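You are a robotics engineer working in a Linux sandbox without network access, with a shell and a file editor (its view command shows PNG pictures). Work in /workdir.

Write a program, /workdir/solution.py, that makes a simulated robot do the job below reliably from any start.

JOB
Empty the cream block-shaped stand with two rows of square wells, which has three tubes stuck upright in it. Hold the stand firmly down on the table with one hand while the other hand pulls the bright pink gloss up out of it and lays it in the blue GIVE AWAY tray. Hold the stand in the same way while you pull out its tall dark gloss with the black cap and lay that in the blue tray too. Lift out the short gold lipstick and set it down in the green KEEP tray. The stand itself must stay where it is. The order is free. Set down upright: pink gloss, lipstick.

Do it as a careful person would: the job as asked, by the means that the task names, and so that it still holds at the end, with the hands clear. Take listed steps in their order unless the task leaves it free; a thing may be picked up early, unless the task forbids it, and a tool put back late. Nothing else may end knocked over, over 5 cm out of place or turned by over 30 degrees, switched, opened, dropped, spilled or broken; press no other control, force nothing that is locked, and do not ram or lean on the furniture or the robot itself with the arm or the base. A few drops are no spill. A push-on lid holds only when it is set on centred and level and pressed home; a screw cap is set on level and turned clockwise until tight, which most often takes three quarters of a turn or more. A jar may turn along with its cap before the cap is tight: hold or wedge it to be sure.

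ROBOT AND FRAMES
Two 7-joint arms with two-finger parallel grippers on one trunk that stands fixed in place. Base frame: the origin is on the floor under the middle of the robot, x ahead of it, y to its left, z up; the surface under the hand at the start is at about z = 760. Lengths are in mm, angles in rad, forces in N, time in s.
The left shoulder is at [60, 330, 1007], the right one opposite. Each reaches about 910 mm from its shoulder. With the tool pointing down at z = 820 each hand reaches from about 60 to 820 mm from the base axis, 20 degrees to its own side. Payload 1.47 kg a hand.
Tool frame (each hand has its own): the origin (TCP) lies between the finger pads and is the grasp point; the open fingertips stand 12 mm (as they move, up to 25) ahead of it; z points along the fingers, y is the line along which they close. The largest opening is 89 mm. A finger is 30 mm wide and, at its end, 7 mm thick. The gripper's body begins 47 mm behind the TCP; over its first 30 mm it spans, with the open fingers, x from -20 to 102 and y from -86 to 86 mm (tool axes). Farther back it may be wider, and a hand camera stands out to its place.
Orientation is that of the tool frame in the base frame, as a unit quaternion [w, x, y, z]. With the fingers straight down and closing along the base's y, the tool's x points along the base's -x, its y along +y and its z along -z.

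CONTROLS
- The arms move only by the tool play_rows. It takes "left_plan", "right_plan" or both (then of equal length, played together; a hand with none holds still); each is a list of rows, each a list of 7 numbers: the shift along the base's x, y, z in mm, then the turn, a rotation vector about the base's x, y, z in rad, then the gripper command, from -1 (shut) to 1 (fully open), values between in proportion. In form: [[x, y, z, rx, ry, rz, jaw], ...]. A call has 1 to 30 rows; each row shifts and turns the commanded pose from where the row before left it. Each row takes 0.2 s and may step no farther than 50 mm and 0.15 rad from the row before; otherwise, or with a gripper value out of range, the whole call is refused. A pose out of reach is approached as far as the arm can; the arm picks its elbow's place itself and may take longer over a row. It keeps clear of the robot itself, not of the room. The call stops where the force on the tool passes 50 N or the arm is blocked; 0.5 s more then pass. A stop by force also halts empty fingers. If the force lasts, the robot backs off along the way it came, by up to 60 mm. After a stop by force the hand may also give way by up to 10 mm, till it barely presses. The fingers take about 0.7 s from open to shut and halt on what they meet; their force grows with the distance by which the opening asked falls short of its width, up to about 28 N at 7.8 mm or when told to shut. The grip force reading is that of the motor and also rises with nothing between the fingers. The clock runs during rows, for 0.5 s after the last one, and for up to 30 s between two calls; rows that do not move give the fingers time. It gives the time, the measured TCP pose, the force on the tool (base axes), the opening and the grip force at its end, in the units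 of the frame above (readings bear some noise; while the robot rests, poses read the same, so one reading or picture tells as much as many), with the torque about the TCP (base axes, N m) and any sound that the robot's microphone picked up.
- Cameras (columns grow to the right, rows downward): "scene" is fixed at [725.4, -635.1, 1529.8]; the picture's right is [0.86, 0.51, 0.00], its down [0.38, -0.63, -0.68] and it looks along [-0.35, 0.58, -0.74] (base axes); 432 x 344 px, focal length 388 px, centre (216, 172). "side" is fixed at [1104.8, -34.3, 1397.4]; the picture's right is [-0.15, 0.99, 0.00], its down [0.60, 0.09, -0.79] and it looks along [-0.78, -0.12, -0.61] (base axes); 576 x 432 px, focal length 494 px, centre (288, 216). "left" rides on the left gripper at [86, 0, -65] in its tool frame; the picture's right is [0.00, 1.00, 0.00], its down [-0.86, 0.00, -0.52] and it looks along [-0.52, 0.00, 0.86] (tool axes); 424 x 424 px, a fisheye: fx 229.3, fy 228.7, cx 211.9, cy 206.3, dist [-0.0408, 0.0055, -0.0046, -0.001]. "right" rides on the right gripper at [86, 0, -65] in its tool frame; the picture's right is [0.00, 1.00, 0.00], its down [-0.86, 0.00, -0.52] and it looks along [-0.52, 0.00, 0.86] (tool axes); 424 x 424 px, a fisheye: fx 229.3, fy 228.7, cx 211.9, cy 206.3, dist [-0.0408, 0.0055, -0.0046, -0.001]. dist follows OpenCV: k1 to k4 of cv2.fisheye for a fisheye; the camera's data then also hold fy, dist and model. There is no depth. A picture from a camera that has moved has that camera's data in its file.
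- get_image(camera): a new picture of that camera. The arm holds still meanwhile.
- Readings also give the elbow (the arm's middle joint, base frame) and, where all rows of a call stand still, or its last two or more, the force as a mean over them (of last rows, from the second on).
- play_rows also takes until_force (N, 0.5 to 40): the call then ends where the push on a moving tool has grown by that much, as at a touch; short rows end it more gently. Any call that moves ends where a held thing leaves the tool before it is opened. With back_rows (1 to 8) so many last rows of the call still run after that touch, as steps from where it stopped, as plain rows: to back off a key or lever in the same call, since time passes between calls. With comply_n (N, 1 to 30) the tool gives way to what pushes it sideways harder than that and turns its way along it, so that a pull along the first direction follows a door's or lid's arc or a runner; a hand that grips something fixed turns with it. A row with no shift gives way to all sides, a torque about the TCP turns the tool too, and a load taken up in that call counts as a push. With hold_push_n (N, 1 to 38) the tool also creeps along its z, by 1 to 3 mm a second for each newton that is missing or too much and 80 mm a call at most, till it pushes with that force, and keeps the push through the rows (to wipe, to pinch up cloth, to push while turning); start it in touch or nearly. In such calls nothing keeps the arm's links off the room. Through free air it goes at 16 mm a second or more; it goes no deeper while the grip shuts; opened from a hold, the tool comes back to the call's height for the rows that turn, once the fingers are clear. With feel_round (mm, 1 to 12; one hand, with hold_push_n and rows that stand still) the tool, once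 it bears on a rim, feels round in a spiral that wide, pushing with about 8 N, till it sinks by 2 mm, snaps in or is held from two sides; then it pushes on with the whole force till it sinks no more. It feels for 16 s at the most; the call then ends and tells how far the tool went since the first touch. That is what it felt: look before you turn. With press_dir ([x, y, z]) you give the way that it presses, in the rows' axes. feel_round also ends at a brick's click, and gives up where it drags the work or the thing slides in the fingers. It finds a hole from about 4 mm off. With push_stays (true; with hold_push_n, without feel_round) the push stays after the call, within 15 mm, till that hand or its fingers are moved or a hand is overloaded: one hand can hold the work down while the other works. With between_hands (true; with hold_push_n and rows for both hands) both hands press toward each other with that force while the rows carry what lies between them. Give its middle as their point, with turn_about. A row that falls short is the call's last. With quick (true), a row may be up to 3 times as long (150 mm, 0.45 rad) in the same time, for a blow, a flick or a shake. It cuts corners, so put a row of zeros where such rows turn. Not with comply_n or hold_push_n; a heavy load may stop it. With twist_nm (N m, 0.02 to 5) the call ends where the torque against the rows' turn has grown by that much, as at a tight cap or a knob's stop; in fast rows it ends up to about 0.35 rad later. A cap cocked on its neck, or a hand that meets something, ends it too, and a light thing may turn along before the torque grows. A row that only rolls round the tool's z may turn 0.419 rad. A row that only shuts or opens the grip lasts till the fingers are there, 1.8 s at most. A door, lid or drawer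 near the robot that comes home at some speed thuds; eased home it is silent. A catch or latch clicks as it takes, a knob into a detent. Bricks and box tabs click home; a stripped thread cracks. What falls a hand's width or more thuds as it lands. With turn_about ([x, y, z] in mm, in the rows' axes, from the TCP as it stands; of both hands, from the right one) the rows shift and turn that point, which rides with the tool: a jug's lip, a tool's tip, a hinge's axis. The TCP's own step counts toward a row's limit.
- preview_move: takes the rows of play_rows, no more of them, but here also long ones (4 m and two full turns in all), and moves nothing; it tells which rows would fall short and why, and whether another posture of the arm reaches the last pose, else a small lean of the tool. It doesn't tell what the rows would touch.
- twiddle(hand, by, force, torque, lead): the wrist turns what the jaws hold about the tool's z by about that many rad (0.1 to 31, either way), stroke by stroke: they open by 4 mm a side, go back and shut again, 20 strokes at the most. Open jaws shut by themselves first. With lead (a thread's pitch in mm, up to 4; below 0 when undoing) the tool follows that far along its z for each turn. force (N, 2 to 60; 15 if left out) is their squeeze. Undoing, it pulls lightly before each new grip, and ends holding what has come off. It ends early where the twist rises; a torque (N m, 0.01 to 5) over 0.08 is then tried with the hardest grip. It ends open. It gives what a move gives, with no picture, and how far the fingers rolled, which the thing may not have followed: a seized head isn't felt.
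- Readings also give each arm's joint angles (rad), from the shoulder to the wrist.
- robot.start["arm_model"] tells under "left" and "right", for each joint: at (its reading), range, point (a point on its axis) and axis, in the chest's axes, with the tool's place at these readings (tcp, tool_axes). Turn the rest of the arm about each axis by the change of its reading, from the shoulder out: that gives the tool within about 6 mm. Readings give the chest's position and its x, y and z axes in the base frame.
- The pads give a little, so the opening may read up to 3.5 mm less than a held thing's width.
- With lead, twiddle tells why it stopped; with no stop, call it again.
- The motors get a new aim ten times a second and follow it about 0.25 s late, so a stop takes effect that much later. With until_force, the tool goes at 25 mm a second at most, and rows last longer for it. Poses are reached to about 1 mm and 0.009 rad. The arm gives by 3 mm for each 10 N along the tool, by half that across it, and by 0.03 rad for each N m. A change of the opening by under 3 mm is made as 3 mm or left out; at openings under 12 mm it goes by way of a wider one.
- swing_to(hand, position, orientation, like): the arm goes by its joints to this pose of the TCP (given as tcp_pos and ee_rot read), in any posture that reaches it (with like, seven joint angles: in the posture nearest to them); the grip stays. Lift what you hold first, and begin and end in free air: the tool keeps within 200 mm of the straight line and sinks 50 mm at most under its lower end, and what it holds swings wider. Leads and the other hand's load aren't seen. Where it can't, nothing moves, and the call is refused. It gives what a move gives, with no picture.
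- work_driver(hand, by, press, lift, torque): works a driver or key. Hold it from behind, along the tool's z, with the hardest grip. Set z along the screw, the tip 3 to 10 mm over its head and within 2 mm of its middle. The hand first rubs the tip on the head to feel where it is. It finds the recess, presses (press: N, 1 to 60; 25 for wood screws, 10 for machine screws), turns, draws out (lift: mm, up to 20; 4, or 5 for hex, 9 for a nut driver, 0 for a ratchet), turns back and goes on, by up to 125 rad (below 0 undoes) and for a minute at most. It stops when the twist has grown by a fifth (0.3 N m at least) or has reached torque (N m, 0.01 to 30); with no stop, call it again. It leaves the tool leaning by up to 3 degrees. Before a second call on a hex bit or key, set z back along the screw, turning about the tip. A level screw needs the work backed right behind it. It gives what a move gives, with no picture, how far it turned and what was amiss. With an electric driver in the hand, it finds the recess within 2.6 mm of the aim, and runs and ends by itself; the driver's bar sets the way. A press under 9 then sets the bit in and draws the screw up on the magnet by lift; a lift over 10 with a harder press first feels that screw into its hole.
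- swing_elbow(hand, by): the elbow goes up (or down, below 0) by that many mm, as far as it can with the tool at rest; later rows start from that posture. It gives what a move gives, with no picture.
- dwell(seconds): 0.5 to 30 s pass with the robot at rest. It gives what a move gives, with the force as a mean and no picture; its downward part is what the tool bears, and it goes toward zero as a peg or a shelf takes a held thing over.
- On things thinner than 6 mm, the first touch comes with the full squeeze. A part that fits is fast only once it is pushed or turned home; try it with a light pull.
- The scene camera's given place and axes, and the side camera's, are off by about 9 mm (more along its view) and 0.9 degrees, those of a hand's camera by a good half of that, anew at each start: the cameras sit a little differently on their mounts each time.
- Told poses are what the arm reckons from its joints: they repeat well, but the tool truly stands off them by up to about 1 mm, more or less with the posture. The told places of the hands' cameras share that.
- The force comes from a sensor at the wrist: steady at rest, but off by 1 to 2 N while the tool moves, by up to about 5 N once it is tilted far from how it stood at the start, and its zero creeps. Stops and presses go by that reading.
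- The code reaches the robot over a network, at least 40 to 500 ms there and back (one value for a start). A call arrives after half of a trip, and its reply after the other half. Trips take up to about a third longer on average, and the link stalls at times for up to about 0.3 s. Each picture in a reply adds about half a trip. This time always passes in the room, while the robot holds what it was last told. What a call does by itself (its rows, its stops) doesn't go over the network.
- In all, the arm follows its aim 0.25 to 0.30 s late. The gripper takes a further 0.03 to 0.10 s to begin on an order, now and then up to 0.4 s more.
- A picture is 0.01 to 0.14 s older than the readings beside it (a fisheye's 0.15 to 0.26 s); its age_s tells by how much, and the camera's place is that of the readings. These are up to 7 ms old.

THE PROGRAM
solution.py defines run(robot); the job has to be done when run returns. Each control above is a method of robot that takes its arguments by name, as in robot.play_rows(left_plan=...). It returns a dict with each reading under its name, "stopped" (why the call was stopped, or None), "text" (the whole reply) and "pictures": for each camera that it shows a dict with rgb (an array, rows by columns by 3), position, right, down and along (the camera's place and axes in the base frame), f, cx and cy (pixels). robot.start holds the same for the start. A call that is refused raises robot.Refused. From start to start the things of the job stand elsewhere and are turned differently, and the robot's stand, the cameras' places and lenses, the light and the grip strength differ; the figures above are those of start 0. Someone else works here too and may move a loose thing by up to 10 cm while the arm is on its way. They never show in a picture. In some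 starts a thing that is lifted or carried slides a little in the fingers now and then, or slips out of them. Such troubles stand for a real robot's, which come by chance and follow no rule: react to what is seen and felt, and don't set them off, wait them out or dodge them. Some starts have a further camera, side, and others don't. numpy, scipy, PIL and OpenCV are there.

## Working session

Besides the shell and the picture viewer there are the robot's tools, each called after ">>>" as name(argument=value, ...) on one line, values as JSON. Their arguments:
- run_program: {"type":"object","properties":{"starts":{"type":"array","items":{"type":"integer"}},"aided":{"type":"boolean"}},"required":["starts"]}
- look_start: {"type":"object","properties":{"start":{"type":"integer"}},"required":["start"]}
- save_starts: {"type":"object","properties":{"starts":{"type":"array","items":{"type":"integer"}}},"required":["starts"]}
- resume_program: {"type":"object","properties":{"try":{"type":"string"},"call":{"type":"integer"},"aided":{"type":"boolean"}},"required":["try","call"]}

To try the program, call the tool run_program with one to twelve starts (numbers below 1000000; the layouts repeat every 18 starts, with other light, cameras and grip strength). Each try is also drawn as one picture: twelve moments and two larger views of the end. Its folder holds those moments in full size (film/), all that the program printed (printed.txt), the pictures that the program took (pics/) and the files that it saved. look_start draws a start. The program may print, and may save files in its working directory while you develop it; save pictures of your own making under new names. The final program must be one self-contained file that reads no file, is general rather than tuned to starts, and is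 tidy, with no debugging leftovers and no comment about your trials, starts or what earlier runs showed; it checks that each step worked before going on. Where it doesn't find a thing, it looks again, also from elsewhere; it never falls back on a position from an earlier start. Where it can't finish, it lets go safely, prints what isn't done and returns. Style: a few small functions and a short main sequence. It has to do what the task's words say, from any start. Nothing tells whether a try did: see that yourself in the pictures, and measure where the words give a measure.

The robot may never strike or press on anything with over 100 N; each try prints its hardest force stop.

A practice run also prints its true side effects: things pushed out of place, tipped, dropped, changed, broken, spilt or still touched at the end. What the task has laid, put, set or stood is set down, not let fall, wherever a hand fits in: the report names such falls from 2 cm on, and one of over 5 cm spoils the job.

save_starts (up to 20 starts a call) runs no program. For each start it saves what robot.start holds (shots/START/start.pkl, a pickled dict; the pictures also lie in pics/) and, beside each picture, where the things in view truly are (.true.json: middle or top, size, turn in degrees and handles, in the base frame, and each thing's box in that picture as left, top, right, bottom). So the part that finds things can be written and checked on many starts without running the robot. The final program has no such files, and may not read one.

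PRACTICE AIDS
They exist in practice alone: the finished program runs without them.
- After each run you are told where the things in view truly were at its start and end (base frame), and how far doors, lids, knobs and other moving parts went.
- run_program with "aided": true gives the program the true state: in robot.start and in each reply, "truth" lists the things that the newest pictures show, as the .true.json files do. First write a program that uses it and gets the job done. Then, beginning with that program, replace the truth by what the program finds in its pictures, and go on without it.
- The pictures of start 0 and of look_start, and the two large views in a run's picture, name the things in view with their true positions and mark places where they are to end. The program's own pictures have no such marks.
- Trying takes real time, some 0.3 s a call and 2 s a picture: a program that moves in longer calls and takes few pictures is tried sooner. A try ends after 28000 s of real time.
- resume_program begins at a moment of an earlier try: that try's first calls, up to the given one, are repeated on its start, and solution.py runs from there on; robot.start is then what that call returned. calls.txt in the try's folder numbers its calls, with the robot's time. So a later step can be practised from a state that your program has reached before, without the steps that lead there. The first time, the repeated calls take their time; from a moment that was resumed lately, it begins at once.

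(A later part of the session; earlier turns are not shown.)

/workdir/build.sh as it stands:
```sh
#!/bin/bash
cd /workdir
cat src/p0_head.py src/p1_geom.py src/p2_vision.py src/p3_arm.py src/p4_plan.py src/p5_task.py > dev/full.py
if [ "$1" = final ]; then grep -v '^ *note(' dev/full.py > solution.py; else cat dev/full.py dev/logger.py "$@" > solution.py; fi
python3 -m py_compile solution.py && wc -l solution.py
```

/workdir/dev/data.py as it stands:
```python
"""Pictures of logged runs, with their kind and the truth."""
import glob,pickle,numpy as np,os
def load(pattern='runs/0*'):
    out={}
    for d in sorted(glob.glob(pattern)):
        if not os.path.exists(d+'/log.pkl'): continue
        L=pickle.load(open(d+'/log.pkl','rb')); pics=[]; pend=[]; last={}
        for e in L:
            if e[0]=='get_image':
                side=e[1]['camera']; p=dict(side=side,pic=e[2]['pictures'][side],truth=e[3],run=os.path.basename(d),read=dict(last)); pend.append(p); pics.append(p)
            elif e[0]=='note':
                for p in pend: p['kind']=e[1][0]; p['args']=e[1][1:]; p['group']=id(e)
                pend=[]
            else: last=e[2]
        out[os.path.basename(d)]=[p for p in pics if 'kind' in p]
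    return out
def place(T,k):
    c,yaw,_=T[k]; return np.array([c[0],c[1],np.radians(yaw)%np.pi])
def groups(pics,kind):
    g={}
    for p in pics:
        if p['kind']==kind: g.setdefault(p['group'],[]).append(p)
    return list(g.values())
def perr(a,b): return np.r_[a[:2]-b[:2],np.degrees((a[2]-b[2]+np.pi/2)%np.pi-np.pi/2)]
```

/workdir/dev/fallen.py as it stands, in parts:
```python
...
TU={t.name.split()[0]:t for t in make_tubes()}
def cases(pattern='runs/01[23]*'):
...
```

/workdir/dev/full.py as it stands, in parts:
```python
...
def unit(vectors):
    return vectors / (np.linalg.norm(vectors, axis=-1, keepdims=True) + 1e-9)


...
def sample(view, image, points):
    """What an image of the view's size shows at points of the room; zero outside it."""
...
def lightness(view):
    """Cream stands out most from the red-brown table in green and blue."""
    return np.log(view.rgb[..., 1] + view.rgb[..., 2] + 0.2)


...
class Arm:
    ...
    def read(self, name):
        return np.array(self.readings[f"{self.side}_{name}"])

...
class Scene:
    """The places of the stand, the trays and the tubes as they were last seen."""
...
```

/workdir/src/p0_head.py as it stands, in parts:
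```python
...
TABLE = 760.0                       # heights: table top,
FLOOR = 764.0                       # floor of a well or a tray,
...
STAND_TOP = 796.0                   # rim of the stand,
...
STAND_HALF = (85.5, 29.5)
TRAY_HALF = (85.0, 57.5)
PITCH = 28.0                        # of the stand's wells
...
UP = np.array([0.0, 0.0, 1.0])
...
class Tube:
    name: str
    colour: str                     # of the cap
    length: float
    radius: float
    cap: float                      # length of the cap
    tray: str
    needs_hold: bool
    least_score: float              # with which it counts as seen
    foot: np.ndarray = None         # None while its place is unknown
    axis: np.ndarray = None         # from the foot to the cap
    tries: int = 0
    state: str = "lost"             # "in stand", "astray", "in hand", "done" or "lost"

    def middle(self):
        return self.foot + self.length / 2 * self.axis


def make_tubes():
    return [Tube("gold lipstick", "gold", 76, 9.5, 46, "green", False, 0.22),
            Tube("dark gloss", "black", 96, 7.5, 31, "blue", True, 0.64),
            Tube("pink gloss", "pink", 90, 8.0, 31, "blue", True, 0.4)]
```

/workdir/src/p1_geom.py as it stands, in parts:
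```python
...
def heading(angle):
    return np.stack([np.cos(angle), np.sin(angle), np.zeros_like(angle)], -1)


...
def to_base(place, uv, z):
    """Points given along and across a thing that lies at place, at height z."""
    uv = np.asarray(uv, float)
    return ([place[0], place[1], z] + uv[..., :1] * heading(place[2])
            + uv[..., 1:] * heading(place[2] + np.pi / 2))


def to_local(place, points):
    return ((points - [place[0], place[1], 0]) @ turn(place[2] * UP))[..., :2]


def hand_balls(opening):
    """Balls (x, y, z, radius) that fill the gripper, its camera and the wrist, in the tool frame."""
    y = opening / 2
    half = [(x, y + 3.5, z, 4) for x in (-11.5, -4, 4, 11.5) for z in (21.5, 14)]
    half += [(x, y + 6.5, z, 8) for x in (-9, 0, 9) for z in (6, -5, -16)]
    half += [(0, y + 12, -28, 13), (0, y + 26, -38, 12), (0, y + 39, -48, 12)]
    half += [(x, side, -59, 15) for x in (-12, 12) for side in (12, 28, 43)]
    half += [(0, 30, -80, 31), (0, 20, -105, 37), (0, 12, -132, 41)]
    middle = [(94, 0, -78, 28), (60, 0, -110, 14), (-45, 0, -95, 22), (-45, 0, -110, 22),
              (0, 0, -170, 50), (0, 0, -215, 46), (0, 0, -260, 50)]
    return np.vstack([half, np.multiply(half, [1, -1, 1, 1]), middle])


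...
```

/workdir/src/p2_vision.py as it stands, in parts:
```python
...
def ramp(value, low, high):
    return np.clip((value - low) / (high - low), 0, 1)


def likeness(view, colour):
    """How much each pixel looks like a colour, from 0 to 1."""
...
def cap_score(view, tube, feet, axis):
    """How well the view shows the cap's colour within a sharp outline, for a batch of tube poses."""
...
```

>>> run_program(starts=[19,21,26,28], aided=true)

```text
start 19: the program ran to its end; ended at 668 s after 314 calls; force stops 0; side effects: gloss fuchsia tipped; lipstick scarlet tipped; scarlet lipstick was let fall 5 cm into its place; picture: runs/013_start19/film.png
truly, at the start (base frame, mm): lipstick stand middle [436.0, -15.0, 778.0], turned -103.0 degrees; fuchsia lip gloss middle [434.0, -86.0, 794.0], turned -58.0 degrees; give away tray top [447.0, -281.0, 764.0], turned -132.0 degrees; berry lip gloss middle [465.0, 50.0, 796.0], turned -133.0 degrees; keep tray top [665.0, -70.0, 764.0], turned -90.0 degrees; fuchsia lip gloss wand middle [434.0, -86.0, 812.0], turned -58.0 degrees; berry lip gloss wand middle [465.0, 50.0, 815.0], turned -133.0 degrees; scarlet lipstick cap middle [438.0, 56.0, 817.0], turned -123.0 degrees; give away tray middle [447.0, -281.0, 774.0], turned -132.0 degrees; nude lip gloss middle [679.0, -215.0, 767.0], turned -174.0 degrees; nude lip gloss wand middle [681.0, -234.0, 767.0], turned -174.0 degrees; keep tray middle [665.0, -70.0, 774.0], turned -90.0 degrees; clear lip gloss wand middle [753.0, -221.0, 767.0], turned 176.0 degrees
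truly, at the end (base frame, mm): lipstick stand middle [437.0, -16.0, 778.0], turned -103.0 degrees; fuchsia lip gloss middle [424.0, -135.0, 768.0], turned -120.0 degrees; give away tray top [447.0, -281.0, 764.0], turned -132.0 degrees; berry lip gloss middle [477.0, -248.0, 796.0], turned -145.0 degrees; scarlet lipstick middle [660.0, -23.0, 778.0], turned 147.0 degrees; keep tray top [665.0, -68.0, 764.0], turned -91.0 degrees; berry lip gloss wand middle [477.0, -248.0, 815.0], turned -145.0 degrees; give away tray middle [447.0, -281.0, 774.0], turned -132.0 degrees; fuchsia lip gloss wand middle [409.0, -126.0, 768.0], turned -120.0 degrees
[89 181s] dropped gold lipstick [628. -42. 846.] True [677.82  -7.76 772.87] [-0.92  0.18  0.34]
[133 278s] dropped dark gloss [ 430. -309.  854.] True [ 444.31 -304.    771.3 ] [-0.96  0.    0.27]
[189 398s] dropped pink gloss [ 464. -168.  853.] True [ 450.41 -150.25  768.  ] [-0.87  0.5  -0.  ]
[189 398s] plan2 dark gloss left 0.61 axis.z -0.42
[220 468s] dropped dark gloss [ 427. -287.  848.] True [ 439.83 -271.62  772.  ] [-0.09 -1.    0.  ]
[220 468s] plan2 dark gloss right 0.61 axis.z -0.42
[264 557s] dropped dark gloss [ 401. -289.  837.] True [ 413.42 -267.27  772.  ] [ 0.33 -0.95  0.  ]
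[264 557s] plan2 dark gloss right 0.2 axis.z -0.42
[283 601s] check dark gloss 0.96 [-4.6  3.4  0. ]
[285 607s] plan2 gold lipstick right 0.64 axis.z -0.42
[314 668s] dropped gold lipstick [651. -33. 844.] True [671.35 -31.61 773.3 ] [-0.76  0.57  0.31]
Setback no tube can be reached safely
cpu 32

start 21: the program ran to its end; ended at 462 s after 241 calls; force stops 0; side effects: gloss berry tipped; gloss fuchsia tipped; lipstick scarlet tipped; gloss berry was dropped, not set down; scarlet lipstick was let fall 5 cm into its place; picture: runs/013_start21/film.png
truly, at the start (base frame, mm): lipstick stand middle [454.0, -116.0, 778.0], turned -14.0 degrees; fuchsia lip gloss middle [525.0, -120.0, 794.0], turned 31.0 degrees; give away tray top [460.0, -289.0, 764.0], turned -164.0 degrees; berry lip gloss middle [390.0, -85.0, 796.0], turned -44.0 degrees; keep tray top [615.0, -70.0, 764.0], turned -90.0 degrees; give away tray middle [460.0, -289.0, 774.0], turned -164.0 degrees; berry lip gloss wand middle [390.0, -85.0, 815.0], turned -44.0 degrees; fuchsia lip gloss wand middle [525.0, -120.0, 812.0], turned 31.0 degrees; scarlet lipstick cap middle [383.0, -112.0, 817.0], turned -34.0 degrees; nude lip gloss wand middle [631.0, -234.0, 767.0], turned -174.0 degrees; glass of water middle [600.0, -600.0, 806.0], turned -90.0 degrees; nude lip gloss middle [629.0, -215.0, 767.0], turned -174.0 degrees; makeup brush middle [660.0, -490.0, 776.0], turned -10.0 degrees; clear lip gloss wand middle [703.0, -221.0, 767.0], turned 176.0 degrees; coral lip gloss middle [717.0, -232.0, 767.0], turned -4.0 degrees; clear lip gloss middle [704.0, -202.0, 767.0], turned 176.0 degrees
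truly, at the end (base frame, mm): lipstick stand middle [454.0, -117.0, 778.0], turned -14.0 degrees; fuchsia lip gloss middle [491.0, -271.0, 772.0], turned 71.0 degrees; give away tray top [460.0, -289.0, 764.0], turned -164.0 degrees; berry lip gloss middle [471.0, -287.0, 772.0], turned 61.0 degrees; scarlet lipstick middle [649.0, -65.0, 773.0], turned 169.0 degrees; keep tray top [616.0, -70.0, 764.0], turned -90.0 degrees; give away tray middle [460.0, -289.0, 774.0], turned -164.0 degrees; fuchsia lip gloss wand middle [474.0, -265.0, 772.0], turned 71.0 degrees; berry lip gloss wand middle [488.0, -296.0, 772.0], turned 61.0 degrees; glass of water middle [600.0, -600.0, 806.0], turned -90.0 degrees
   CALL 59 play_rows None ['right hand out of reach, approached as far as the arm can: row 4 (row 4: the arm is stretched; short by 12.0 mm and 0.0 rad)']
   CALL 61 play_rows None ['right hand out of reach, approached as far as the arm can: row 1 (row 1: the arm is stretched; short by 14.0 mm and 0.0 rad)']
[77 144s] dropped gold lipstick [599. -90. 848.] True [599.87 -86.42 773.  ] [0.28 0.96 0.  ]
[77 144s] plan2 gold lipstick right 0.14 axis.z -0.26
Setback the right hand did not get where it should (stopped in row 14 (right hand): the force on the tool changed by as much as was asked; the commanded pose now lies on the row's line, as far along as the tool got)
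[85 162s] plan2 gold lipstick right 0.14 axis.z -0.26
[127 237s] dropped gold lipstick [613. -61. 838.] True [646.14 -79.72 773.  ] [ 0.19  0.98 -0.  ]
[184 345s] dropped dark gloss [ 471. -245.  855.] True [ 442.85 -272.75  772.  ] [ 0.87 -0.5  -0.  ]
[184 345s] plan2 dark gloss right 0.34 axis.z -0.42
Setback the right hand did not get where it should (stopped in row 13 (right hand): the force on the tool changed by as much as was asked; the commanded pose now lies on the row's line, as far along as the tool got)
[192 363s] plan2 dark gloss right 0.45 axis.z -0.42
Setback the right hand did not get where it should (stopped in row 14 (right hand): the force on the tool changed by as much as was asked; the commanded pose now lies on the row's line, as far along as the tool got)
[241 462s] dropped pink gloss [ 507. -288.  851.] True [ 519.84 -280.93  772.  ] [-0.95  0.33  0.  ]
Setback no tube can be reached safely
cpu 23

start 26: the program ran to its end; ended at 672 s after 303 calls; force stops 0; side effects: gloss berry tipped; picture: runs/013_start26/film.png
truly, at the start (base frame, mm): lipstick stand middle [400.0, 151.0, 778.0], turned 118.0 degrees; fuchsia lip gloss middle [355.0, 206.0, 794.0], turned 163.0 degrees; give away tray top [459.0, -334.0, 764.0], turned 86.0 degrees; berry lip gloss middle [421.0, 83.0, 796.0], turned 88.0 degrees; scarlet lipstick middle [445.0, 96.0, 779.0], turned 98.0 degrees; keep tray top [551.0, 14.0, 764.0], turned -100.0 degrees; fuchsia lip gloss wand middle [355.0, 206.0, 812.0], turned 163.0 degrees; berry lip gloss wand middle [421.0, 83.0, 815.0], turned 88.0 degrees; scarlet lipstick cap middle [445.0, 96.0, 817.0], turned 98.0 degrees; keep tray middle [551.0, 14.0, 774.0], turned -100.0 degrees; give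 away tray middle [459.0, -334.0, 774.0], turned 86.0 degrees; peach mini lip gloss middle [690.0, 113.0, 767.0], turned -39.0 degrees; peach mini lip gloss wand middle [700.0, 125.0, 767.0], turned -39.0 degrees; pink mini lip gloss middle [701.0, 103.0, 766.0], turned -39.0 degrees; nude lip gloss middle [629.0, -215.0, 767.0], turned -174.0 degrees; pink mini lip gloss wand middle [709.0, 113.0, 766.0], turned -39.0 degrees
truly, at the end (base frame, mm): lipstick stand middle [400.0, 151.0, 778.0], turned 118.0 degrees; fuchsia lip gloss middle [355.0, 206.0, 794.0], turned 163.0 degrees; give away tray top [459.0, -334.0, 764.0], turned 86.0 degrees; berry lip gloss middle [465.0, -357.0, 772.0], turned 156.0 degrees; scarlet lipstick middle [551.0, 14.0, 779.0], turned -172.0 degrees; keep tray top [551.0, 14.0, 764.0], turned -100.0 degrees; fuchsia lip gloss wand middle [355.0, 206.0, 812.0], turned 163.0 degrees; give away tray middle [459.0, -334.0, 774.0], turned 86.0 degrees; berry lip gloss wand middle [472.0, -340.0, 772.0], turned 156.0 degrees; glass of water middle [600.0, -600.0, 806.0], turned -90.0 degrees
[77 149s] dropped gold lipstick [564.  24. 847.] True [563.58  18.17 773.  ] [-0.84 -0.54  0.  ]
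[134 264s] dropped dark gloss [ 455. -386.  855.] True [ 456.36 -385.01  772.  ] [ 0.17  0.98 -0.  ]
[134 264s] plan2 dark gloss right 0.26 axis.z -0.26
[165 329s] dropped dark gloss [ 448. -384.  843.] True [ 443.99 -388.61  772.  ] [ 0.62  0.79 -0.  ]
[165 329s] plan2 dark gloss right 0.36 axis.z -0.42
Setback the right hand did not get where it should (stopped in row 14 (right hand): the force on the tool changed by as much as was asked; the commanded pose now lies on the row's line, as far along as the tool got)
[173 346s] plan2 dark gloss right 0.38 axis.z -0.26
Setback the right hand did not get where it should (stopped in row 14 (right hand): the force on the tool changed by as much as was asked; the commanded pose now lies on the row's line, as far along as the tool got)
[180 362s] plan2 gold lipstick left 0.43 axis.z -0.42
[211 431s] dropped gold lipstick [546.  19. 829.] True [551.81  28.37 773.  ] [-0.45 -0.89  0.  ]
[211 431s] plan2 gold lipstick right 0.34 axis.z -0.42
[229 474s] check gold lipstick 0.74 [-1. -1.  0.]
[231 480s] plan2 dark gloss right 0.84 axis.z -0.57
Setback the right hand did not get where it should (stopped in row 14 (right hand): the force on the tool changed by as much as was asked; the commanded pose now lies on the row's line, as far along as the tool got)
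[238 511s] plan2 dark gloss right 0.79 axis.z -0.57
[281 610s] dropped dark gloss [ 452. -386.  843.] True [ 451.78 -386.69  772.  ] [ 0.41  0.91 -0.  ]
[281 610s] plan2 dark gloss right 0.5 axis.z -0.57
Setback the right hand did not get where it should (stopped in row 13 (right hand): the force on the tool changed by as much as was asked; the commanded pose now lies on the row's line, as far along as the tool got)
[289 626s] plan2 dark gloss right 0.61 axis.z -0.26
Setback the right hand did not get where it should (stopped in row 13 (right hand): the force on the tool changed by as much as was asked; the commanded pose now lies on the row's line, as far along as the tool got)
[296 657s] plan2 dark gloss right 0.28 axis.z -0.26
Setback the right hand did not get where it should (stopped in row 12 (right hand): the force on the tool changed by as much as was asked; the commanded pose now lies on the row's line, as far along as the tool got)
cpu 84

start 28: the program ran to its end; ended at 408 s after 173 calls; force stops 0; side effects: gloss berry tipped; gloss fuchsia tipped; lipstick scarlet tipped; gloss fuchsia was dropped, not set down; fuchsia lip gloss was let fall 9 cm into its place; picture: runs/013_start28/film.png
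truly, at the start (base frame, mm): lipstick stand middle [520.0, -76.0, 778.0], turned 100.0 degrees; fuchsia lip gloss middle [494.0, -10.0, 794.0], turned 145.0 degrees; give away tray top [398.0, -223.0, 764.0], turned -91.0 degrees; berry lip gloss middle [519.0, -147.0, 796.0], turned 70.0 degrees; keep tray top [665.0, -120.0, 764.0], turned -90.0 degrees; fuchsia lip gloss wand middle [494.0, -10.0, 812.0], turned 145.0 degrees; berry lip gloss wand middle [519.0, -147.0, 815.0], turned 70.0 degrees; give away tray middle [398.0, -223.0, 774.0], turned -91.0 degrees; scarlet lipstick cap middle [546.0, -142.0, 817.0], turned 80.0 degrees; nude lip gloss middle [679.0, -265.0, 767.0], turned -174.0 degrees; nude lip gloss wand middle [681.0, -284.0, 767.0], turned -174.0 degrees; keep tray middle [665.0, -120.0, 774.0], turned -90.0 degrees
truly, at the end (base frame, mm): lipstick stand middle [521.0, -76.0, 778.0], turned 100.0 degrees; fuchsia lip gloss middle [419.0, -171.0, 788.0], turned 176.0 degrees; give away tray top [398.0, -223.0, 764.0], turned -91.0 degrees; berry lip gloss middle [494.0, -155.0, 768.0], turned -167.0 degrees; scarlet lipstick middle [694.0, -177.0, 773.0], turned 105.0 degrees; keep tray top [665.0, -120.0, 764.0], turned -90.0 degrees; fuchsia lip gloss wand middle [418.0, -188.0, 783.0], turned 176.0 degrees; berry lip gloss wand middle [489.0, -137.0, 768.0], turned -167.0 degrees; give away tray middle [398.0, -223.0, 774.0], turned -91.0 degrees; keep tray middle [665.0, -120.0, 774.0], turned -90.0 degrees; scarlet lipstick cap middle [657.0, -186.0, 773.0], turned 105.0 degrees; nude lip gloss middle [679.0, -265.0, 767.0], turned -174.0 degrees; slim cherry lipstick middle [770.0, -146.0, 766.0], turned -22.0 degrees; slim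 cherry lipstick cap middle [788.0, -101.0, 766.0], turned -22.0 degrees; nude lip gloss wand middle [681.0, -284.0, 767.0], turned -174.0 degrees; peach mini lip gloss middle [740.0, 63.0, 767.0], turned -39.0 degrees
[89 191s] dropped gold lipstick [ 686. -111.  850.] True [ 708.49 -173.12  773.  ] [-0.97 -0.26  0.  ]
[146 317s] dropped dark gloss [ 466. -213.  855.] True [ 501.31 -186.67  768.  ] [-0.22  0.97 -0.  ]
   CALL 167 play_rows None ['left hand out of reach, approached as far as the arm can: row 4 (row 4: the arm would meet the other arm; short by 0.0 mm and 0.087 rad)']
   CALL 168 play_rows None ['left hand out of reach, approached as far as the arm can: row 6 (row 6: the arm would meet the other arm; short by 5.0 mm and 0.0 rad)']
   CALL 169 play_rows None ['heard: thud']
Setback the right arm found no clear way
Traceback (most recent call last):
  File "solution.py", line 1041, in _run
    arm.grip(50); arm.rise(); arm.call(robot.dwell, seconds=2); park_both(arms); robot.get_image(camera='scene'); note('scene')
                                                                ~~~~~~~~~^^^^^^
  File "solution.py", line 542, in park_both
    second.park()
    ~~~~~~~~~~~^^
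  File "solution.py", line 508, in park
    self.travel(self.home)
    ~~~~~~~~~~~^^^^^^^^^^^
  File "solution.py", line 502, in travel
    raise Setback(f"the {self.side} arm found no clear way")
<run_path>.Setback: the right arm found no clear way

During handling of the above exception, another exception occurred:

Traceback (most recent call last):
  File "solution.py", line 1001, in run
    try: _run(Spy(robot))
         ~~~~^^^^^^^^^^^^
  File "solution.py", line 1057, in _run
    park_both(arms)
    ~~~~~~~~~^^^^^^
  File "solution.py", line 542, in park_both
    second.park()
    ~~~~~~~~~~~^^
  File "solution.py", line 508, in park
    self.travel(self.home)
    ~~~~~~~~~~~^^^^^^^^^^^
  File "solution.py", line 502, in travel
    raise Setback(f"the {self.side} arm found no clear way")
<run_path>.Setback: the right arm found no clear way

cpu 44
```

```bash
cd /workdir; cat > dev/unroll.py <<'E'
import sys; sys.path[:0]=['dev']
from fallen import *
rows=[]
for c in cases():
    mid=c['foot']+45*c['axis']; t=TU[c['k']]
    if not c['ok'] or np.linalg.norm(mid[:2]-c['target'][:2])>70 or mid[2]<700 or c['axis'][2]>0.9 or c['k']!=sys.argv[1]: continue
    a=[]
    for v in c['views']:
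        side=unit(np.cross(c['axis'],v.position-mid))
        h,w=np.meshgrid(np.linspace(-12,108,360),np.linspace(-16,16,96))
        a.append(sample(v,v.rgb,c['foot']+h[...,None]*c['axis']+w[...,None]*side)[...,::-1]*255*float(sys.argv[2]))
    a+=[a[0]*0]*(3-len(a)); rows.append(np.hstack(a)); print(c['run'],c['k'],c['foot'],c['axis'])
cv2.imwrite('v/%s.png'%sys.argv[1],np.uint8(np.vstack(rows).clip(0,255)))
E
python3 dev/unroll.py gold 0.8; python3 dev/unroll.py dark 1.3
```

```text
012_start1 gold [403.27 260.63 769.  ] [-0.95 -0.31  0.  ]
013_start19 gold [677.82  -7.76 772.87] [-0.92  0.18  0.34]
013_start19 gold [677.82  -7.76 772.87] [-0.92  0.18  0.34]
013_start19 gold [671.35 -31.61 773.3 ] [-0.76  0.57  0.31]
013_start21 gold [600.09 -86.48 773.  ] [0.26 0.97 0.  ]
013_start21 gold [646.21 -79.74 773.  ] [0.19 0.98 0.  ]
013_start21 gold [646.21 -79.74 773.  ] [0.19 0.98 0.  ]
013_start26 gold [563.54  18.23 773.  ] [-0.84 -0.55  0.  ]
013_start26 gold [552.02  28.26 773.  ] [-0.47 -0.88  0.  ]
013_start28 gold [ 708.58 -173.45  773.  ] [-0.97 -0.24  0.  ]
013_start19 dark [ 444.31 -304.    771.3 ] [-0.96  0.    0.27]
013_start19 dark [ 440.59 -271.7   772.  ] [-0.11 -0.99  0.  ]
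013_start19 dark [ 413.72 -267.17  772.  ] [ 0.32 -0.95  0.  ]
013_start19 dark [ 413.72 -267.17  772.  ] [ 0.32 -0.95  0.  ]
013_start21 dark [ 442.67 -273.07  772.  ] [ 0.87 -0.49  0.  ]
013_start21 dark [ 442.67 -273.07  772.  ] [ 0.87 -0.49  0.  ]
013_start26 dark [ 454.95 -384.73  772.  ] [0.22 0.98 0.  ]
013_start26 dark [ 454.95 -384.73  772.  ] [0.22 0.98 0.  ]
013_start26 dark [ 444.78 -389.21  772.  ] [0.59 0.81 0.  ]
013_start26 dark [ 452.63 -387.05  772.  ] [0.38 0.92 0.  ]
013_start26 dark [ 452.63 -387.05  772.  ] [0.38 0.92 0.  ]
013_start28 dark [ 502.7  -186.31  768.  ] [-0.27  0.96  0.  ]
```

View /workdir/v/gold.png

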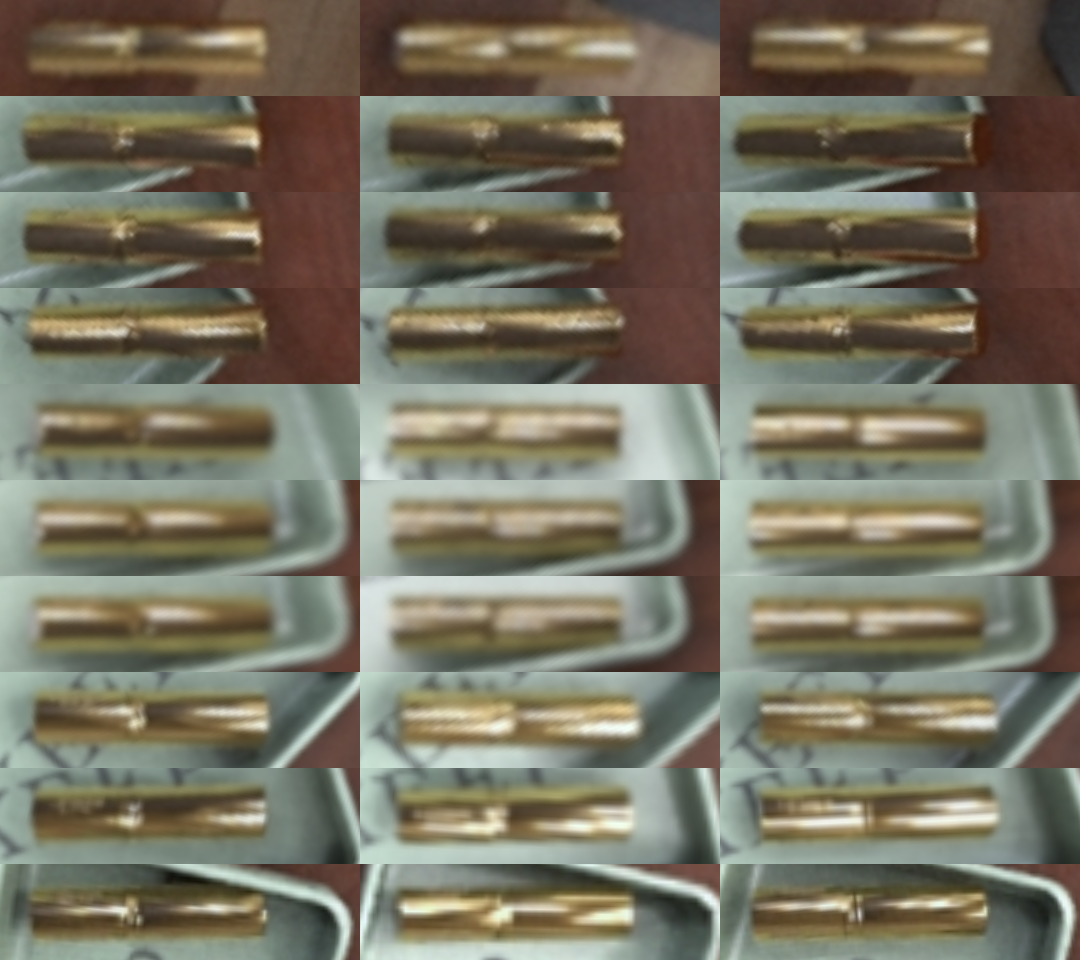

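View /workdir/v/dark.png

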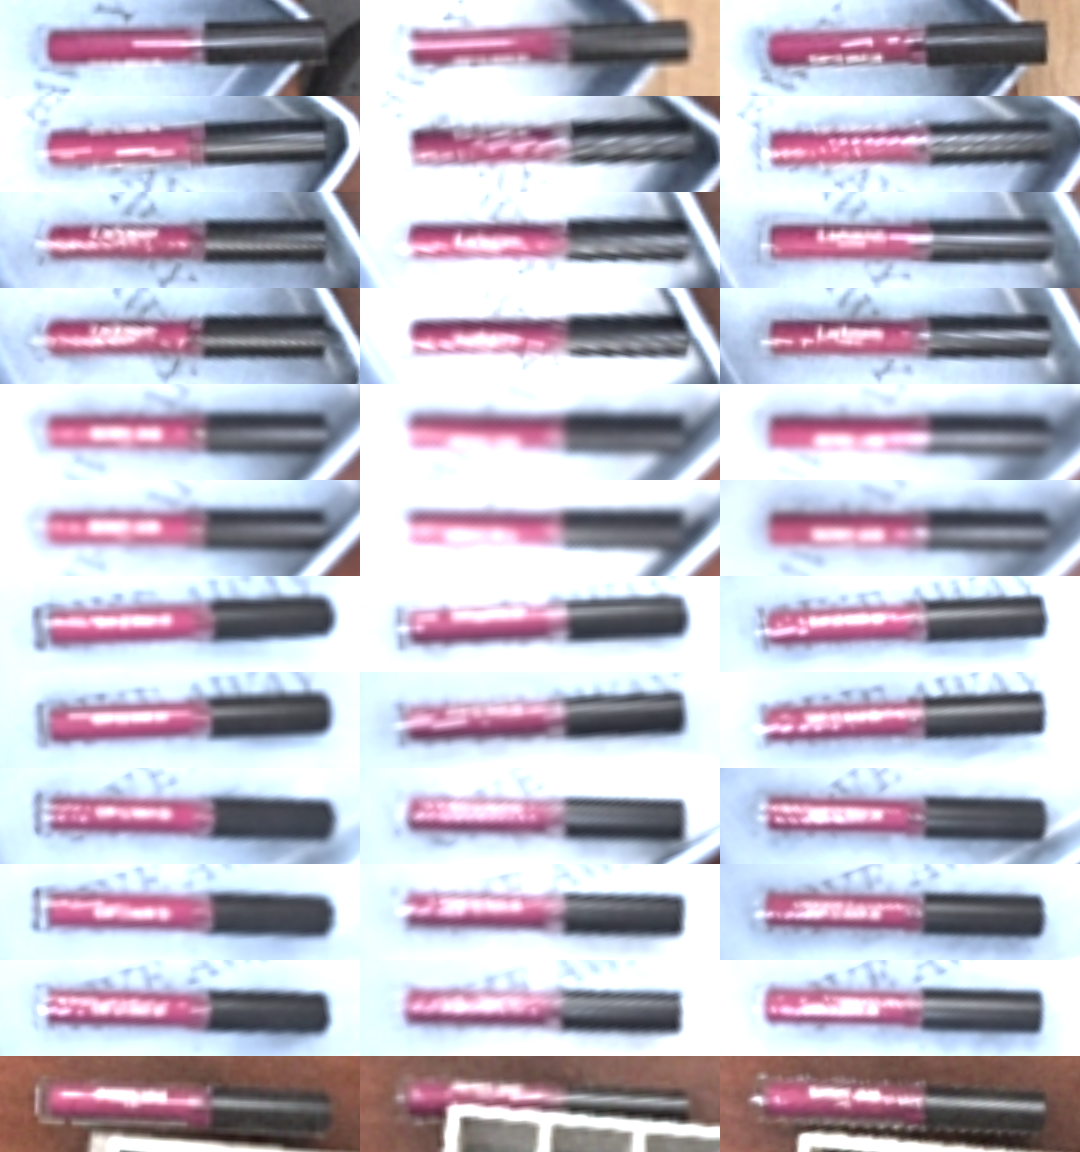

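```bash
cd /workdir; python3 - <<'E'
p='src/p1_geom.py'; s=open(p).read()
s=s.replace('''def hand_balls(''','''def within(place, half, points):
    return np.all(abs(to_local(place, points)) < half, -1)


def hand_balls(''')
open(p,'w').write(s)
p='src/p0_head.py'; s=open(p).read()
s=s.replace('''    colour: str                     # of the cap
''','''    colour: str                     # of the cap
    body_colour: str
''')
s=s.replace('"gold", 76','"gold", "gold", 76').replace('"black", 96','"black", "pink", 96').replace('"pink", 90','"pink", "pink", 90')
open(p,'w').write(s)
E
cat >> src/p2_vision.py <<'E'

def along_tube(views, images, feet, axes, heights):
    """What each view's image shows at these heights on the axis, for a batch of tube poses."""
    points = feet[..., None, :] + np.array(heights)[:, None] * axes[..., None, :]
    return np.array([sample(view, image, points.reshape(-1, 100, 3)).reshape(points.shape[:-1])
                     for view, image in zip(views, images)])


def tube_score(views, tube, feet, axes):
    """How well most views show the cap, if any shows the body behind it."""
    caps = np.sort([cap_score(view, tube, feet, axes) for view in views], 0)
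    body = along_tube(views, [likeness(view, tube.body_colour) for view in views], feet, axes,
                      np.linspace(5, tube.length - tube.cap - 5, 6))
    return (caps.mean(0) + caps[len(views) // 3:].mean(0)) / 2 * (0.5 + 0.5 * ramp(body.mean(2).max(0), 0, 0.4))


def resting(scene, tube, guesses):
    """Feet and axes of a tube at rest, for guesses of its middle's x and y, its heading and its slope."""
    middle, azimuth, slope = guesses[:, :3] * [1, 1, 0], guesses[:, 2], np.minimum(guesses[:, 3], np.pi / 2)
    in_stand = within(scene.stand, STAND_HALF, middle - (tube.length / 2 * np.cos(slope))[:, None] * heading(azimuth))
    steep = slope > 1.1
    slope = np.where(abs(slope) < 0.15, 0, np.where(steep & ~in_stand, np.pi / 2, slope))
    axes = np.cos(slope)[:, None] * heading(azimuth) + np.sin(slope)[:, None] * UP
    feet = middle - tube.length / 2 * axes
    in_tray = np.any([within(place, TRAY_HALF, middle) for place in scene.trays.values()], 0)
    level = np.select([steep & in_stand, within(scene.stand, STAND_HALF, middle) & (slope < 0.4), in_tray],
                      [FLOOR, STAND_TOP, FLOOR], TABLE)
    pivots = to_base(scene.stand, (to_local(scene.stand, feet) // PITCH + 0.5) * PITCH, 0)
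    feet = np.where((steep & in_stand)[:, None], pivots - (STAND_TOP - FLOOR) / 2 * axes, feet)
    feet[:, 2] = level + tube.radius * np.cos(slope) - tube.length * np.minimum(axes[:, 2], 0)
    return feet, axes


def search_tube(views, scene, tube, around):
    """The score, foot and axis of the best pose for a tube that may stand, lean or lie near a place."""
    rng = np.random.default_rng(0)
    guesses = rng.uniform([*(around[:2] - 150), 0, -0.7], [*(around[:2] + 150), 2 * np.pi, 1.6], (600_000, 4))
    guesses[::3, 3] = 0
    images = [likeness(view, tube.colour) for view in views]
    images = [cv2.GaussianBlur(image, (0, 0), 2) - cv2.GaussianBlur(image, (0, 0), 12) for image in images]
    hints = along_tube(views, images, *resting(scene, tube, guesses), tube.length - tube.cap * np.array([0.2, 0.8]))
    guesses = guesses[np.argsort(-np.sqrt(hints.clip(0)).sum((0, 2)))[:12_000]]
    for spread in (3, 3, 2, 2, 1.5, 1, 0.5):
        scores = tube_score(views, tube, *resting(scene, tube, guesses))
        best = guesses[np.argsort(-scores)[:200]]
        guesses = np.vstack([best, np.repeat(best, 14, 0) + rng.normal(0, spread, (2800, 4)) / [1, 1, 30, 30]])
    feet, axes = resting(scene, tube, best[:1])
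    return scores.max(), feet[0], axes[0]
E
./build.sh >/dev/null
cat > dev/ev_stray.py <<'E'
import sys,time; sys.path[:0]=['dev']
from fallen import *
for c in cases():
    t=TU[c['k']]; sc=Scene(); sc.stand=c['stand']; sc.trays=c['trays']
    if len(sys.argv)>1 and c['k'] not in sys.argv[1:]: continue
    t0=time.time(); s,f,a=search_tube(c['views'],sc,t,c['target'])
    top=c['foot']+0.7*t.length*c['axis']
    print(c['run'][4:],c['k'],'ok' if c['ok'] else '??','off %3.0f'%np.linalg.norm((top-c['target'])[:2]),'slope %3.0f z %3.0f'%(np.degrees(np.arcsin(c['axis'][2])),c['foot'][2]),
      '| score %.2f err %5.1f ang %3.0f slope %3.0f'%(s,np.linalg.norm(f+0.7*t.length*a-top),np.degrees(np.arccos(np.clip(a@c['axis'],-1,1))),np.degrees(np.arcsin(a[2]))),(f+40*a).round() if np.linalg.norm(f+0.7*t.length*a-top)>10 else '',flush=True)
print(time.time()-t0)
E
export OMP_NUM_THREADS=1; python3 dev/ev_stray.py gold > /tmp/g.txt 2>&1 & python3 dev/ev_stray.py dark pink > /tmp/d.txt 2>&1; wait; cat /tmp/g.txt; sort -k2,2 -s /tmp/d.txt
```

```text
start0 gold ?? off 724 slope  53 z  -3 | score 0.22 err 1022.5 ang   7 slope  60 [329.  33. 799.]
start0 gold ?? off 671 slope  53 z  -3 | score 0.26 err 932.7 ang 176 slope -51 [329. 140. 794.]
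start1 gold ok off 286 slope   0 z 769 | score 0.42 err  79.6 ang 127 slope  50 [370. 173. 797.]
start1 gold ok off   7 slope   0 z 769 | score 0.78 err   9.6 ang 179 slope   0 
start10 gold ok off   2 slope  90 z 764 | score 0.70 err   4.1 ang   0 slope  90 
start10 gold ok off   6 slope  90 z 764 | score 0.69 err   4.1 ang   0 slope  90 
start2 gold ok off 217 slope   0 z 769 | score 0.29 err 368.9 ang  60 slope -46 [ 792. -177.  792.]
start2 gold ok off 136 slope   0 z 769 | score 0.74 err  33.2 ang 100 slope -61 [595. 124. 796.]
start3 gold ok off   2 slope  90 z 764 | score 0.79 err   1.4 ang   1 slope  89 
start3 gold ok off   9 slope  90 z 764 | score 0.78 err   1.4 ang   2 slope  88 
start6 gold ok off   1 slope  90 z 764 | score 0.61 err  15.3 ang  27 slope  63 [701. 142. 800.]
start6 gold ok off   2 slope  90 z 764 | score 0.63 err   0.5 ang   3 slope  87 
start8 gold ok off   2 slope  90 z 764 | score 0.74 err   1.4 ang   2 slope  88 
start8 gold ok off   4 slope  90 z 764 | score 0.73 err   0.8 ang   2 slope  88 
start9 gold ok off  55 slope  90 z 760 | score 0.84 err  13.0 ang  29 slope  61 [420. 143. 800.]
start9 gold ok off   4 slope  90 z 760 | score 0.76 err   1.4 ang   0 slope  90 
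start19 gold ok off  44 slope  20 z 773 | score 0.81 err  29.8 ang 179 slope -21 [644.  -2. 786.]
start19 gold ok off  38 slope  20 z 773 | score 0.84 err  30.3 ang 178 slope -19 [644.  -2. 785.]
start19 gold ok off  38 slope  18 z 773 | score 0.85 err  30.6 ang 179 slope -17 [643. -12. 784.]
start21 gold ok off  57 slope   0 z 773 | score 0.76 err   4.1 ang   0 slope   0 
start21 gold ok off  55 slope   0 z 773 | score 0.83 err   2.3 ang   1 slope   0 
start21 gold ok off  39 slope   0 z 773 | score 0.83 err   2.9 ang   2 slope   0 
start26 gold ok off  57 slope   0 z 773 | score 0.84 err   7.6 ang   1 slope   0 
start26 gold ok off  42 slope   0 z 773 | score 0.85 err  26.0 ang 179 slope   0 [534.  -8. 774.]
start28 gold ok off  81 slope   0 z 773 | score 0.90 err   0.7 ang   4 slope   0 
start28 gold ok off  37 slope   0 z 773 | score 0.94 err  12.0 ang   3 slope   0 [ 681. -179.  774.]
0.8459813594818115
0.786318302154541
start0 dark ok off   4 slope  90 z 764 | score 0.80 err 106.4 ang  90 slope   0 [416. -68. 804.]
start0 dark ok off   5 slope  90 z 764 | score 0.79 err 135.2 ang  90 slope   0 [414. -97. 804.]
start1 dark ok off  58 slope  90 z 760 | score 0.79 err 101.0 ang  37 slope  53 [412. -54. 796.]
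start1 dark ok off   1 slope  90 z 760 | score 0.86 err 100.9 ang  35 slope  55 [409. -70. 797.]
start10 dark ok off   1 slope  90 z 764 | score 0.77 err 102.6 ang 100 slope -10 [498. -24. 813.]
start10 dark ok off   3 slope  90 z 764 | score 0.82 err  99.5 ang 110 slope -20 [498. -28. 822.]
start2 dark ok off   3 slope  90 z 764 | score 0.85 err 103.8 ang  90 slope   0 [ 551. -206.  804.]
start2 dark ok off   4 slope  90 z 764 | score 0.84 err 101.2 ang 101 slope -11 [ 554. -206.  814.]
start3 dark ok off   3 slope  90 z 764 | score 0.46 err   4.3 ang   0 slope  90 
start3 dark ok off   7 slope  90 z 764 | score 0.47 err   1.4 ang   2 slope  88 
start6 dark ok off  10 slope  90 z 764 | score 0.48 err   0.9 ang   2 slope  88 
start6 dark ok off   4 slope  90 z 764 | score 0.48 err   3.8 ang   0 slope  90 
start8 dark ok off   1 slope  90 z 764 | score 0.48 err   1.4 ang   1 slope  89 
start8 dark ok off   7 slope  90 z 764 | score 0.48 err   1.2 ang   1 slope  89 
start9 dark ok off  60 slope  90 z 760 | score 0.51 err   1.0 ang   0 slope  90 
start9 dark ok off   4 slope  90 z 760 | score 0.66 err   1.8 ang   0 slope  90 
start19 dark ok off  51 slope  16 z 771 | score 0.97 err  10.4 ang   3 slope  16 [ 416. -304.  782.]
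start19 dark ok off  52 slope   0 z 772 | score 0.99 err   7.1 ang   1 slope   0 
start19 dark ok off  54 slope   0 z 772 | score 0.99 err   1.7 ang   1 slope   0 
start19 dark ok off  29 slope   0 z 772 | score 0.98 err   7.7 ang   2 slope   0 
start21 dark ok off  69 slope   0 z 772 | score 0.96 err   1.2 ang   2 slope   0 
start21 dark ok off  37 slope   0 z 772 | score 0.97 err   1.7 ang   3 slope   0 
start26 dark ok off  68 slope   0 z 772 | score 0.93 err  14.3 ang  22 slope -22 [ 465. -355.  792.]
start26 dark ok off  36 slope   0 z 772 | score 0.98 err   1.1 ang   4 slope   0 
start26 dark ok off  61 slope   0 z 772 | score 0.94 err   2.4 ang   2 slope   0 
start26 dark ok off  66 slope   0 z 772 | score 0.94 err   2.1 ang   0 slope   0 
start26 dark ok off  29 slope   0 z 772 | score 0.91 err  18.8 ang  34 slope -34 [ 468. -358.  802.]
start28 dark ok off  93 slope   0 z 768 | score 0.91 err   6.0 ang  11 slope -11 
start28 dark ok off  37 slope   0 z 768 | score 0.87 err  16.2 ang  33 slope -33 [ 494. -152.  796.]
start0 pink ok off   3 slope  90 z 764 | score 0.90 err   1.3 ang   2 slope  88 
start0 pink ok off   3 slope  90 z 764 | score 0.92 err   1.3 ang   2 slope  88 
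start1 pink ok off  37 slope  90 z 764 | score 0.92 err   1.8 ang   0 slope  90 
start1 pink ok off   7 slope  90 z 764 | score 0.90 err   1.6 ang   0 slope  90 
start10 pink ok off   4 slope  90 z 764 | score 0.95 err   1.0 ang   1 slope  89 
start10 pink ok off   6 slope  90 z 764 | score 0.94 err   1.0 ang   1 slope  89 
start2 pink ok off 126 slope   0 z 804 | score 0.89 err  23.5 ang  56 slope -55 [ 559. -195.  842.]
start2 pink ok off  24 slope   0 z 804 | score 0.96 err   7.5 ang  29 slope  28 
start3 pink ok off   2 slope  90 z 764 | score 0.91 err   2.2 ang   0 slope  90 
start3 pink ok off   3 slope  90 z 764 | score 0.91 err   2.4 ang   0 slope  90 
start6 pink ok off  32 slope   0 z 768 | score 0.95 err   1.0 ang   4 slope   0 
start6 pink ok off  16 slope   0 z 768 | score 0.95 err   0.6 ang   3 slope   0 
start8 pink ok off  65 slope  90 z 760 | score 0.94 err   1.0 ang   0 slope  90 
start8 pink ok off   2 slope  90 z 760 | score 0.99 err   0.8 ang   0 slope  90 
start9 pink ok off  25 slope   0 z 768 | score 0.98 err   2.3 ang   3 slope   0 
start9 pink ok off  18 slope   0 z 768 | score 0.98 err   2.6 ang   6 slope   0 
start19 pink ok off  84 slope   0 z 768 | score 0.91 err   6.5 ang   3 slope   0 
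start19 pink ok off  29 slope   0 z 768 | score 0.93 err   3.0 ang   1 slope   0 
start21 pink ok off  54 slope   0 z 772 | score 0.83 err   3.4 ang   1 slope   0 
```

```bash
cd /workdir; python3 dev/unroll.py pink 0.7 >/dev/null; python3 - <<'E'
import cv2
a=cv2.imread('v/pink.png'); cv2.imwrite('v/a.png',a[:96*6])
E
cat > /tmp/seam.py <<'E'
import sys; sys.path[:0]=['dev']
from fallen import *
for c in cases():
    mid=c['foot']+45*c['axis']; t=TU[c['k']]
    if not c['ok'] or np.linalg.norm(mid[:2]-c['target'][:2])>70 or mid[2]<700 or c['axis'][2]>0.9 or c['k']!='gold': continue
    prof=0
    for v in c['views']:
        side=unit(np.cross(c['axis'],v.position-mid))
        h,w=np.meshgrid(np.arange(23,54,1.),np.linspace(-7,7,15))
        im=sample(v,lightness(v),c['foot']+h[...,None]*c['axis']+w[...,None]*side)
        prof=prof+abs(im[:,2:]-im[:,:-2]).mean(0)
    print(c['run'],(prof*30).round().astype(int)[::1], round(prof[:14].mean()/prof[15:].mean(),2))
E
python3 /tmp/seam.py
```

```text
012_start1 [ 3  4  5  5  6  7  7  7  6  7 11 13 14 10  6  5  4  4  4  3  3  3  4  4  4  4  4  4  3] 1.97
013_start19 [ 8  9  9 11 10  8 11  9  7  8  8  5  3  3  3  3  3  3  3  3  3  3  3  4  5  4  2  3  3] 2.43
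013_start19 [ 9 12 14 13  9 14 14 11 10  9  7  4  3  3  3  3  3  3  4  4  4  3  3  4  4  4  4  3  3] 2.67
013_start19 [ 3  5  7  5  9 12 15 14 12  8  6  6  4  3  3  2  3  4  4  3  3  3  4  4  5  5  4  4  4] 2.09
013_start21 [ 2  3  3  3  4  6  8  8  6  7 11 12 10  7  5  4  3  3  2  2  3  3  3  3  3  3  3  2  2] 2.29
013_start21 [1 1 1 2 3 6 8 8 7 8 9 8 6 5 5 4 2 2 2 2 2 2 3 3 3 4 4 3 3] 1.99
013_start21 [ 3  2  2  2  3  5  7  9  8  9 12 10  9  7  5  4  4  3  3  3  3  3  2  2  3  3  3  3  3] 2.02
013_start26 [ 3  3  3  4  4  5  7 10 10  7  6 10 18 16 12 12 10  5  3  4  4  4  3  3  3  4  5  5  5] 1.48
013_start26 [ 5  4  4  6  8  9 11 10  6  8 12 20 23 15 11 11  5  2  3  4  4  4  5  4  4  4  3  4  4] 2.29
013_start28 [ 5  5  5  7  9  7 15 19 17 14 18 23 19  8  7  9  6  4  4  4  3  3  3  4  5  5  4  4  3] 2.84
```

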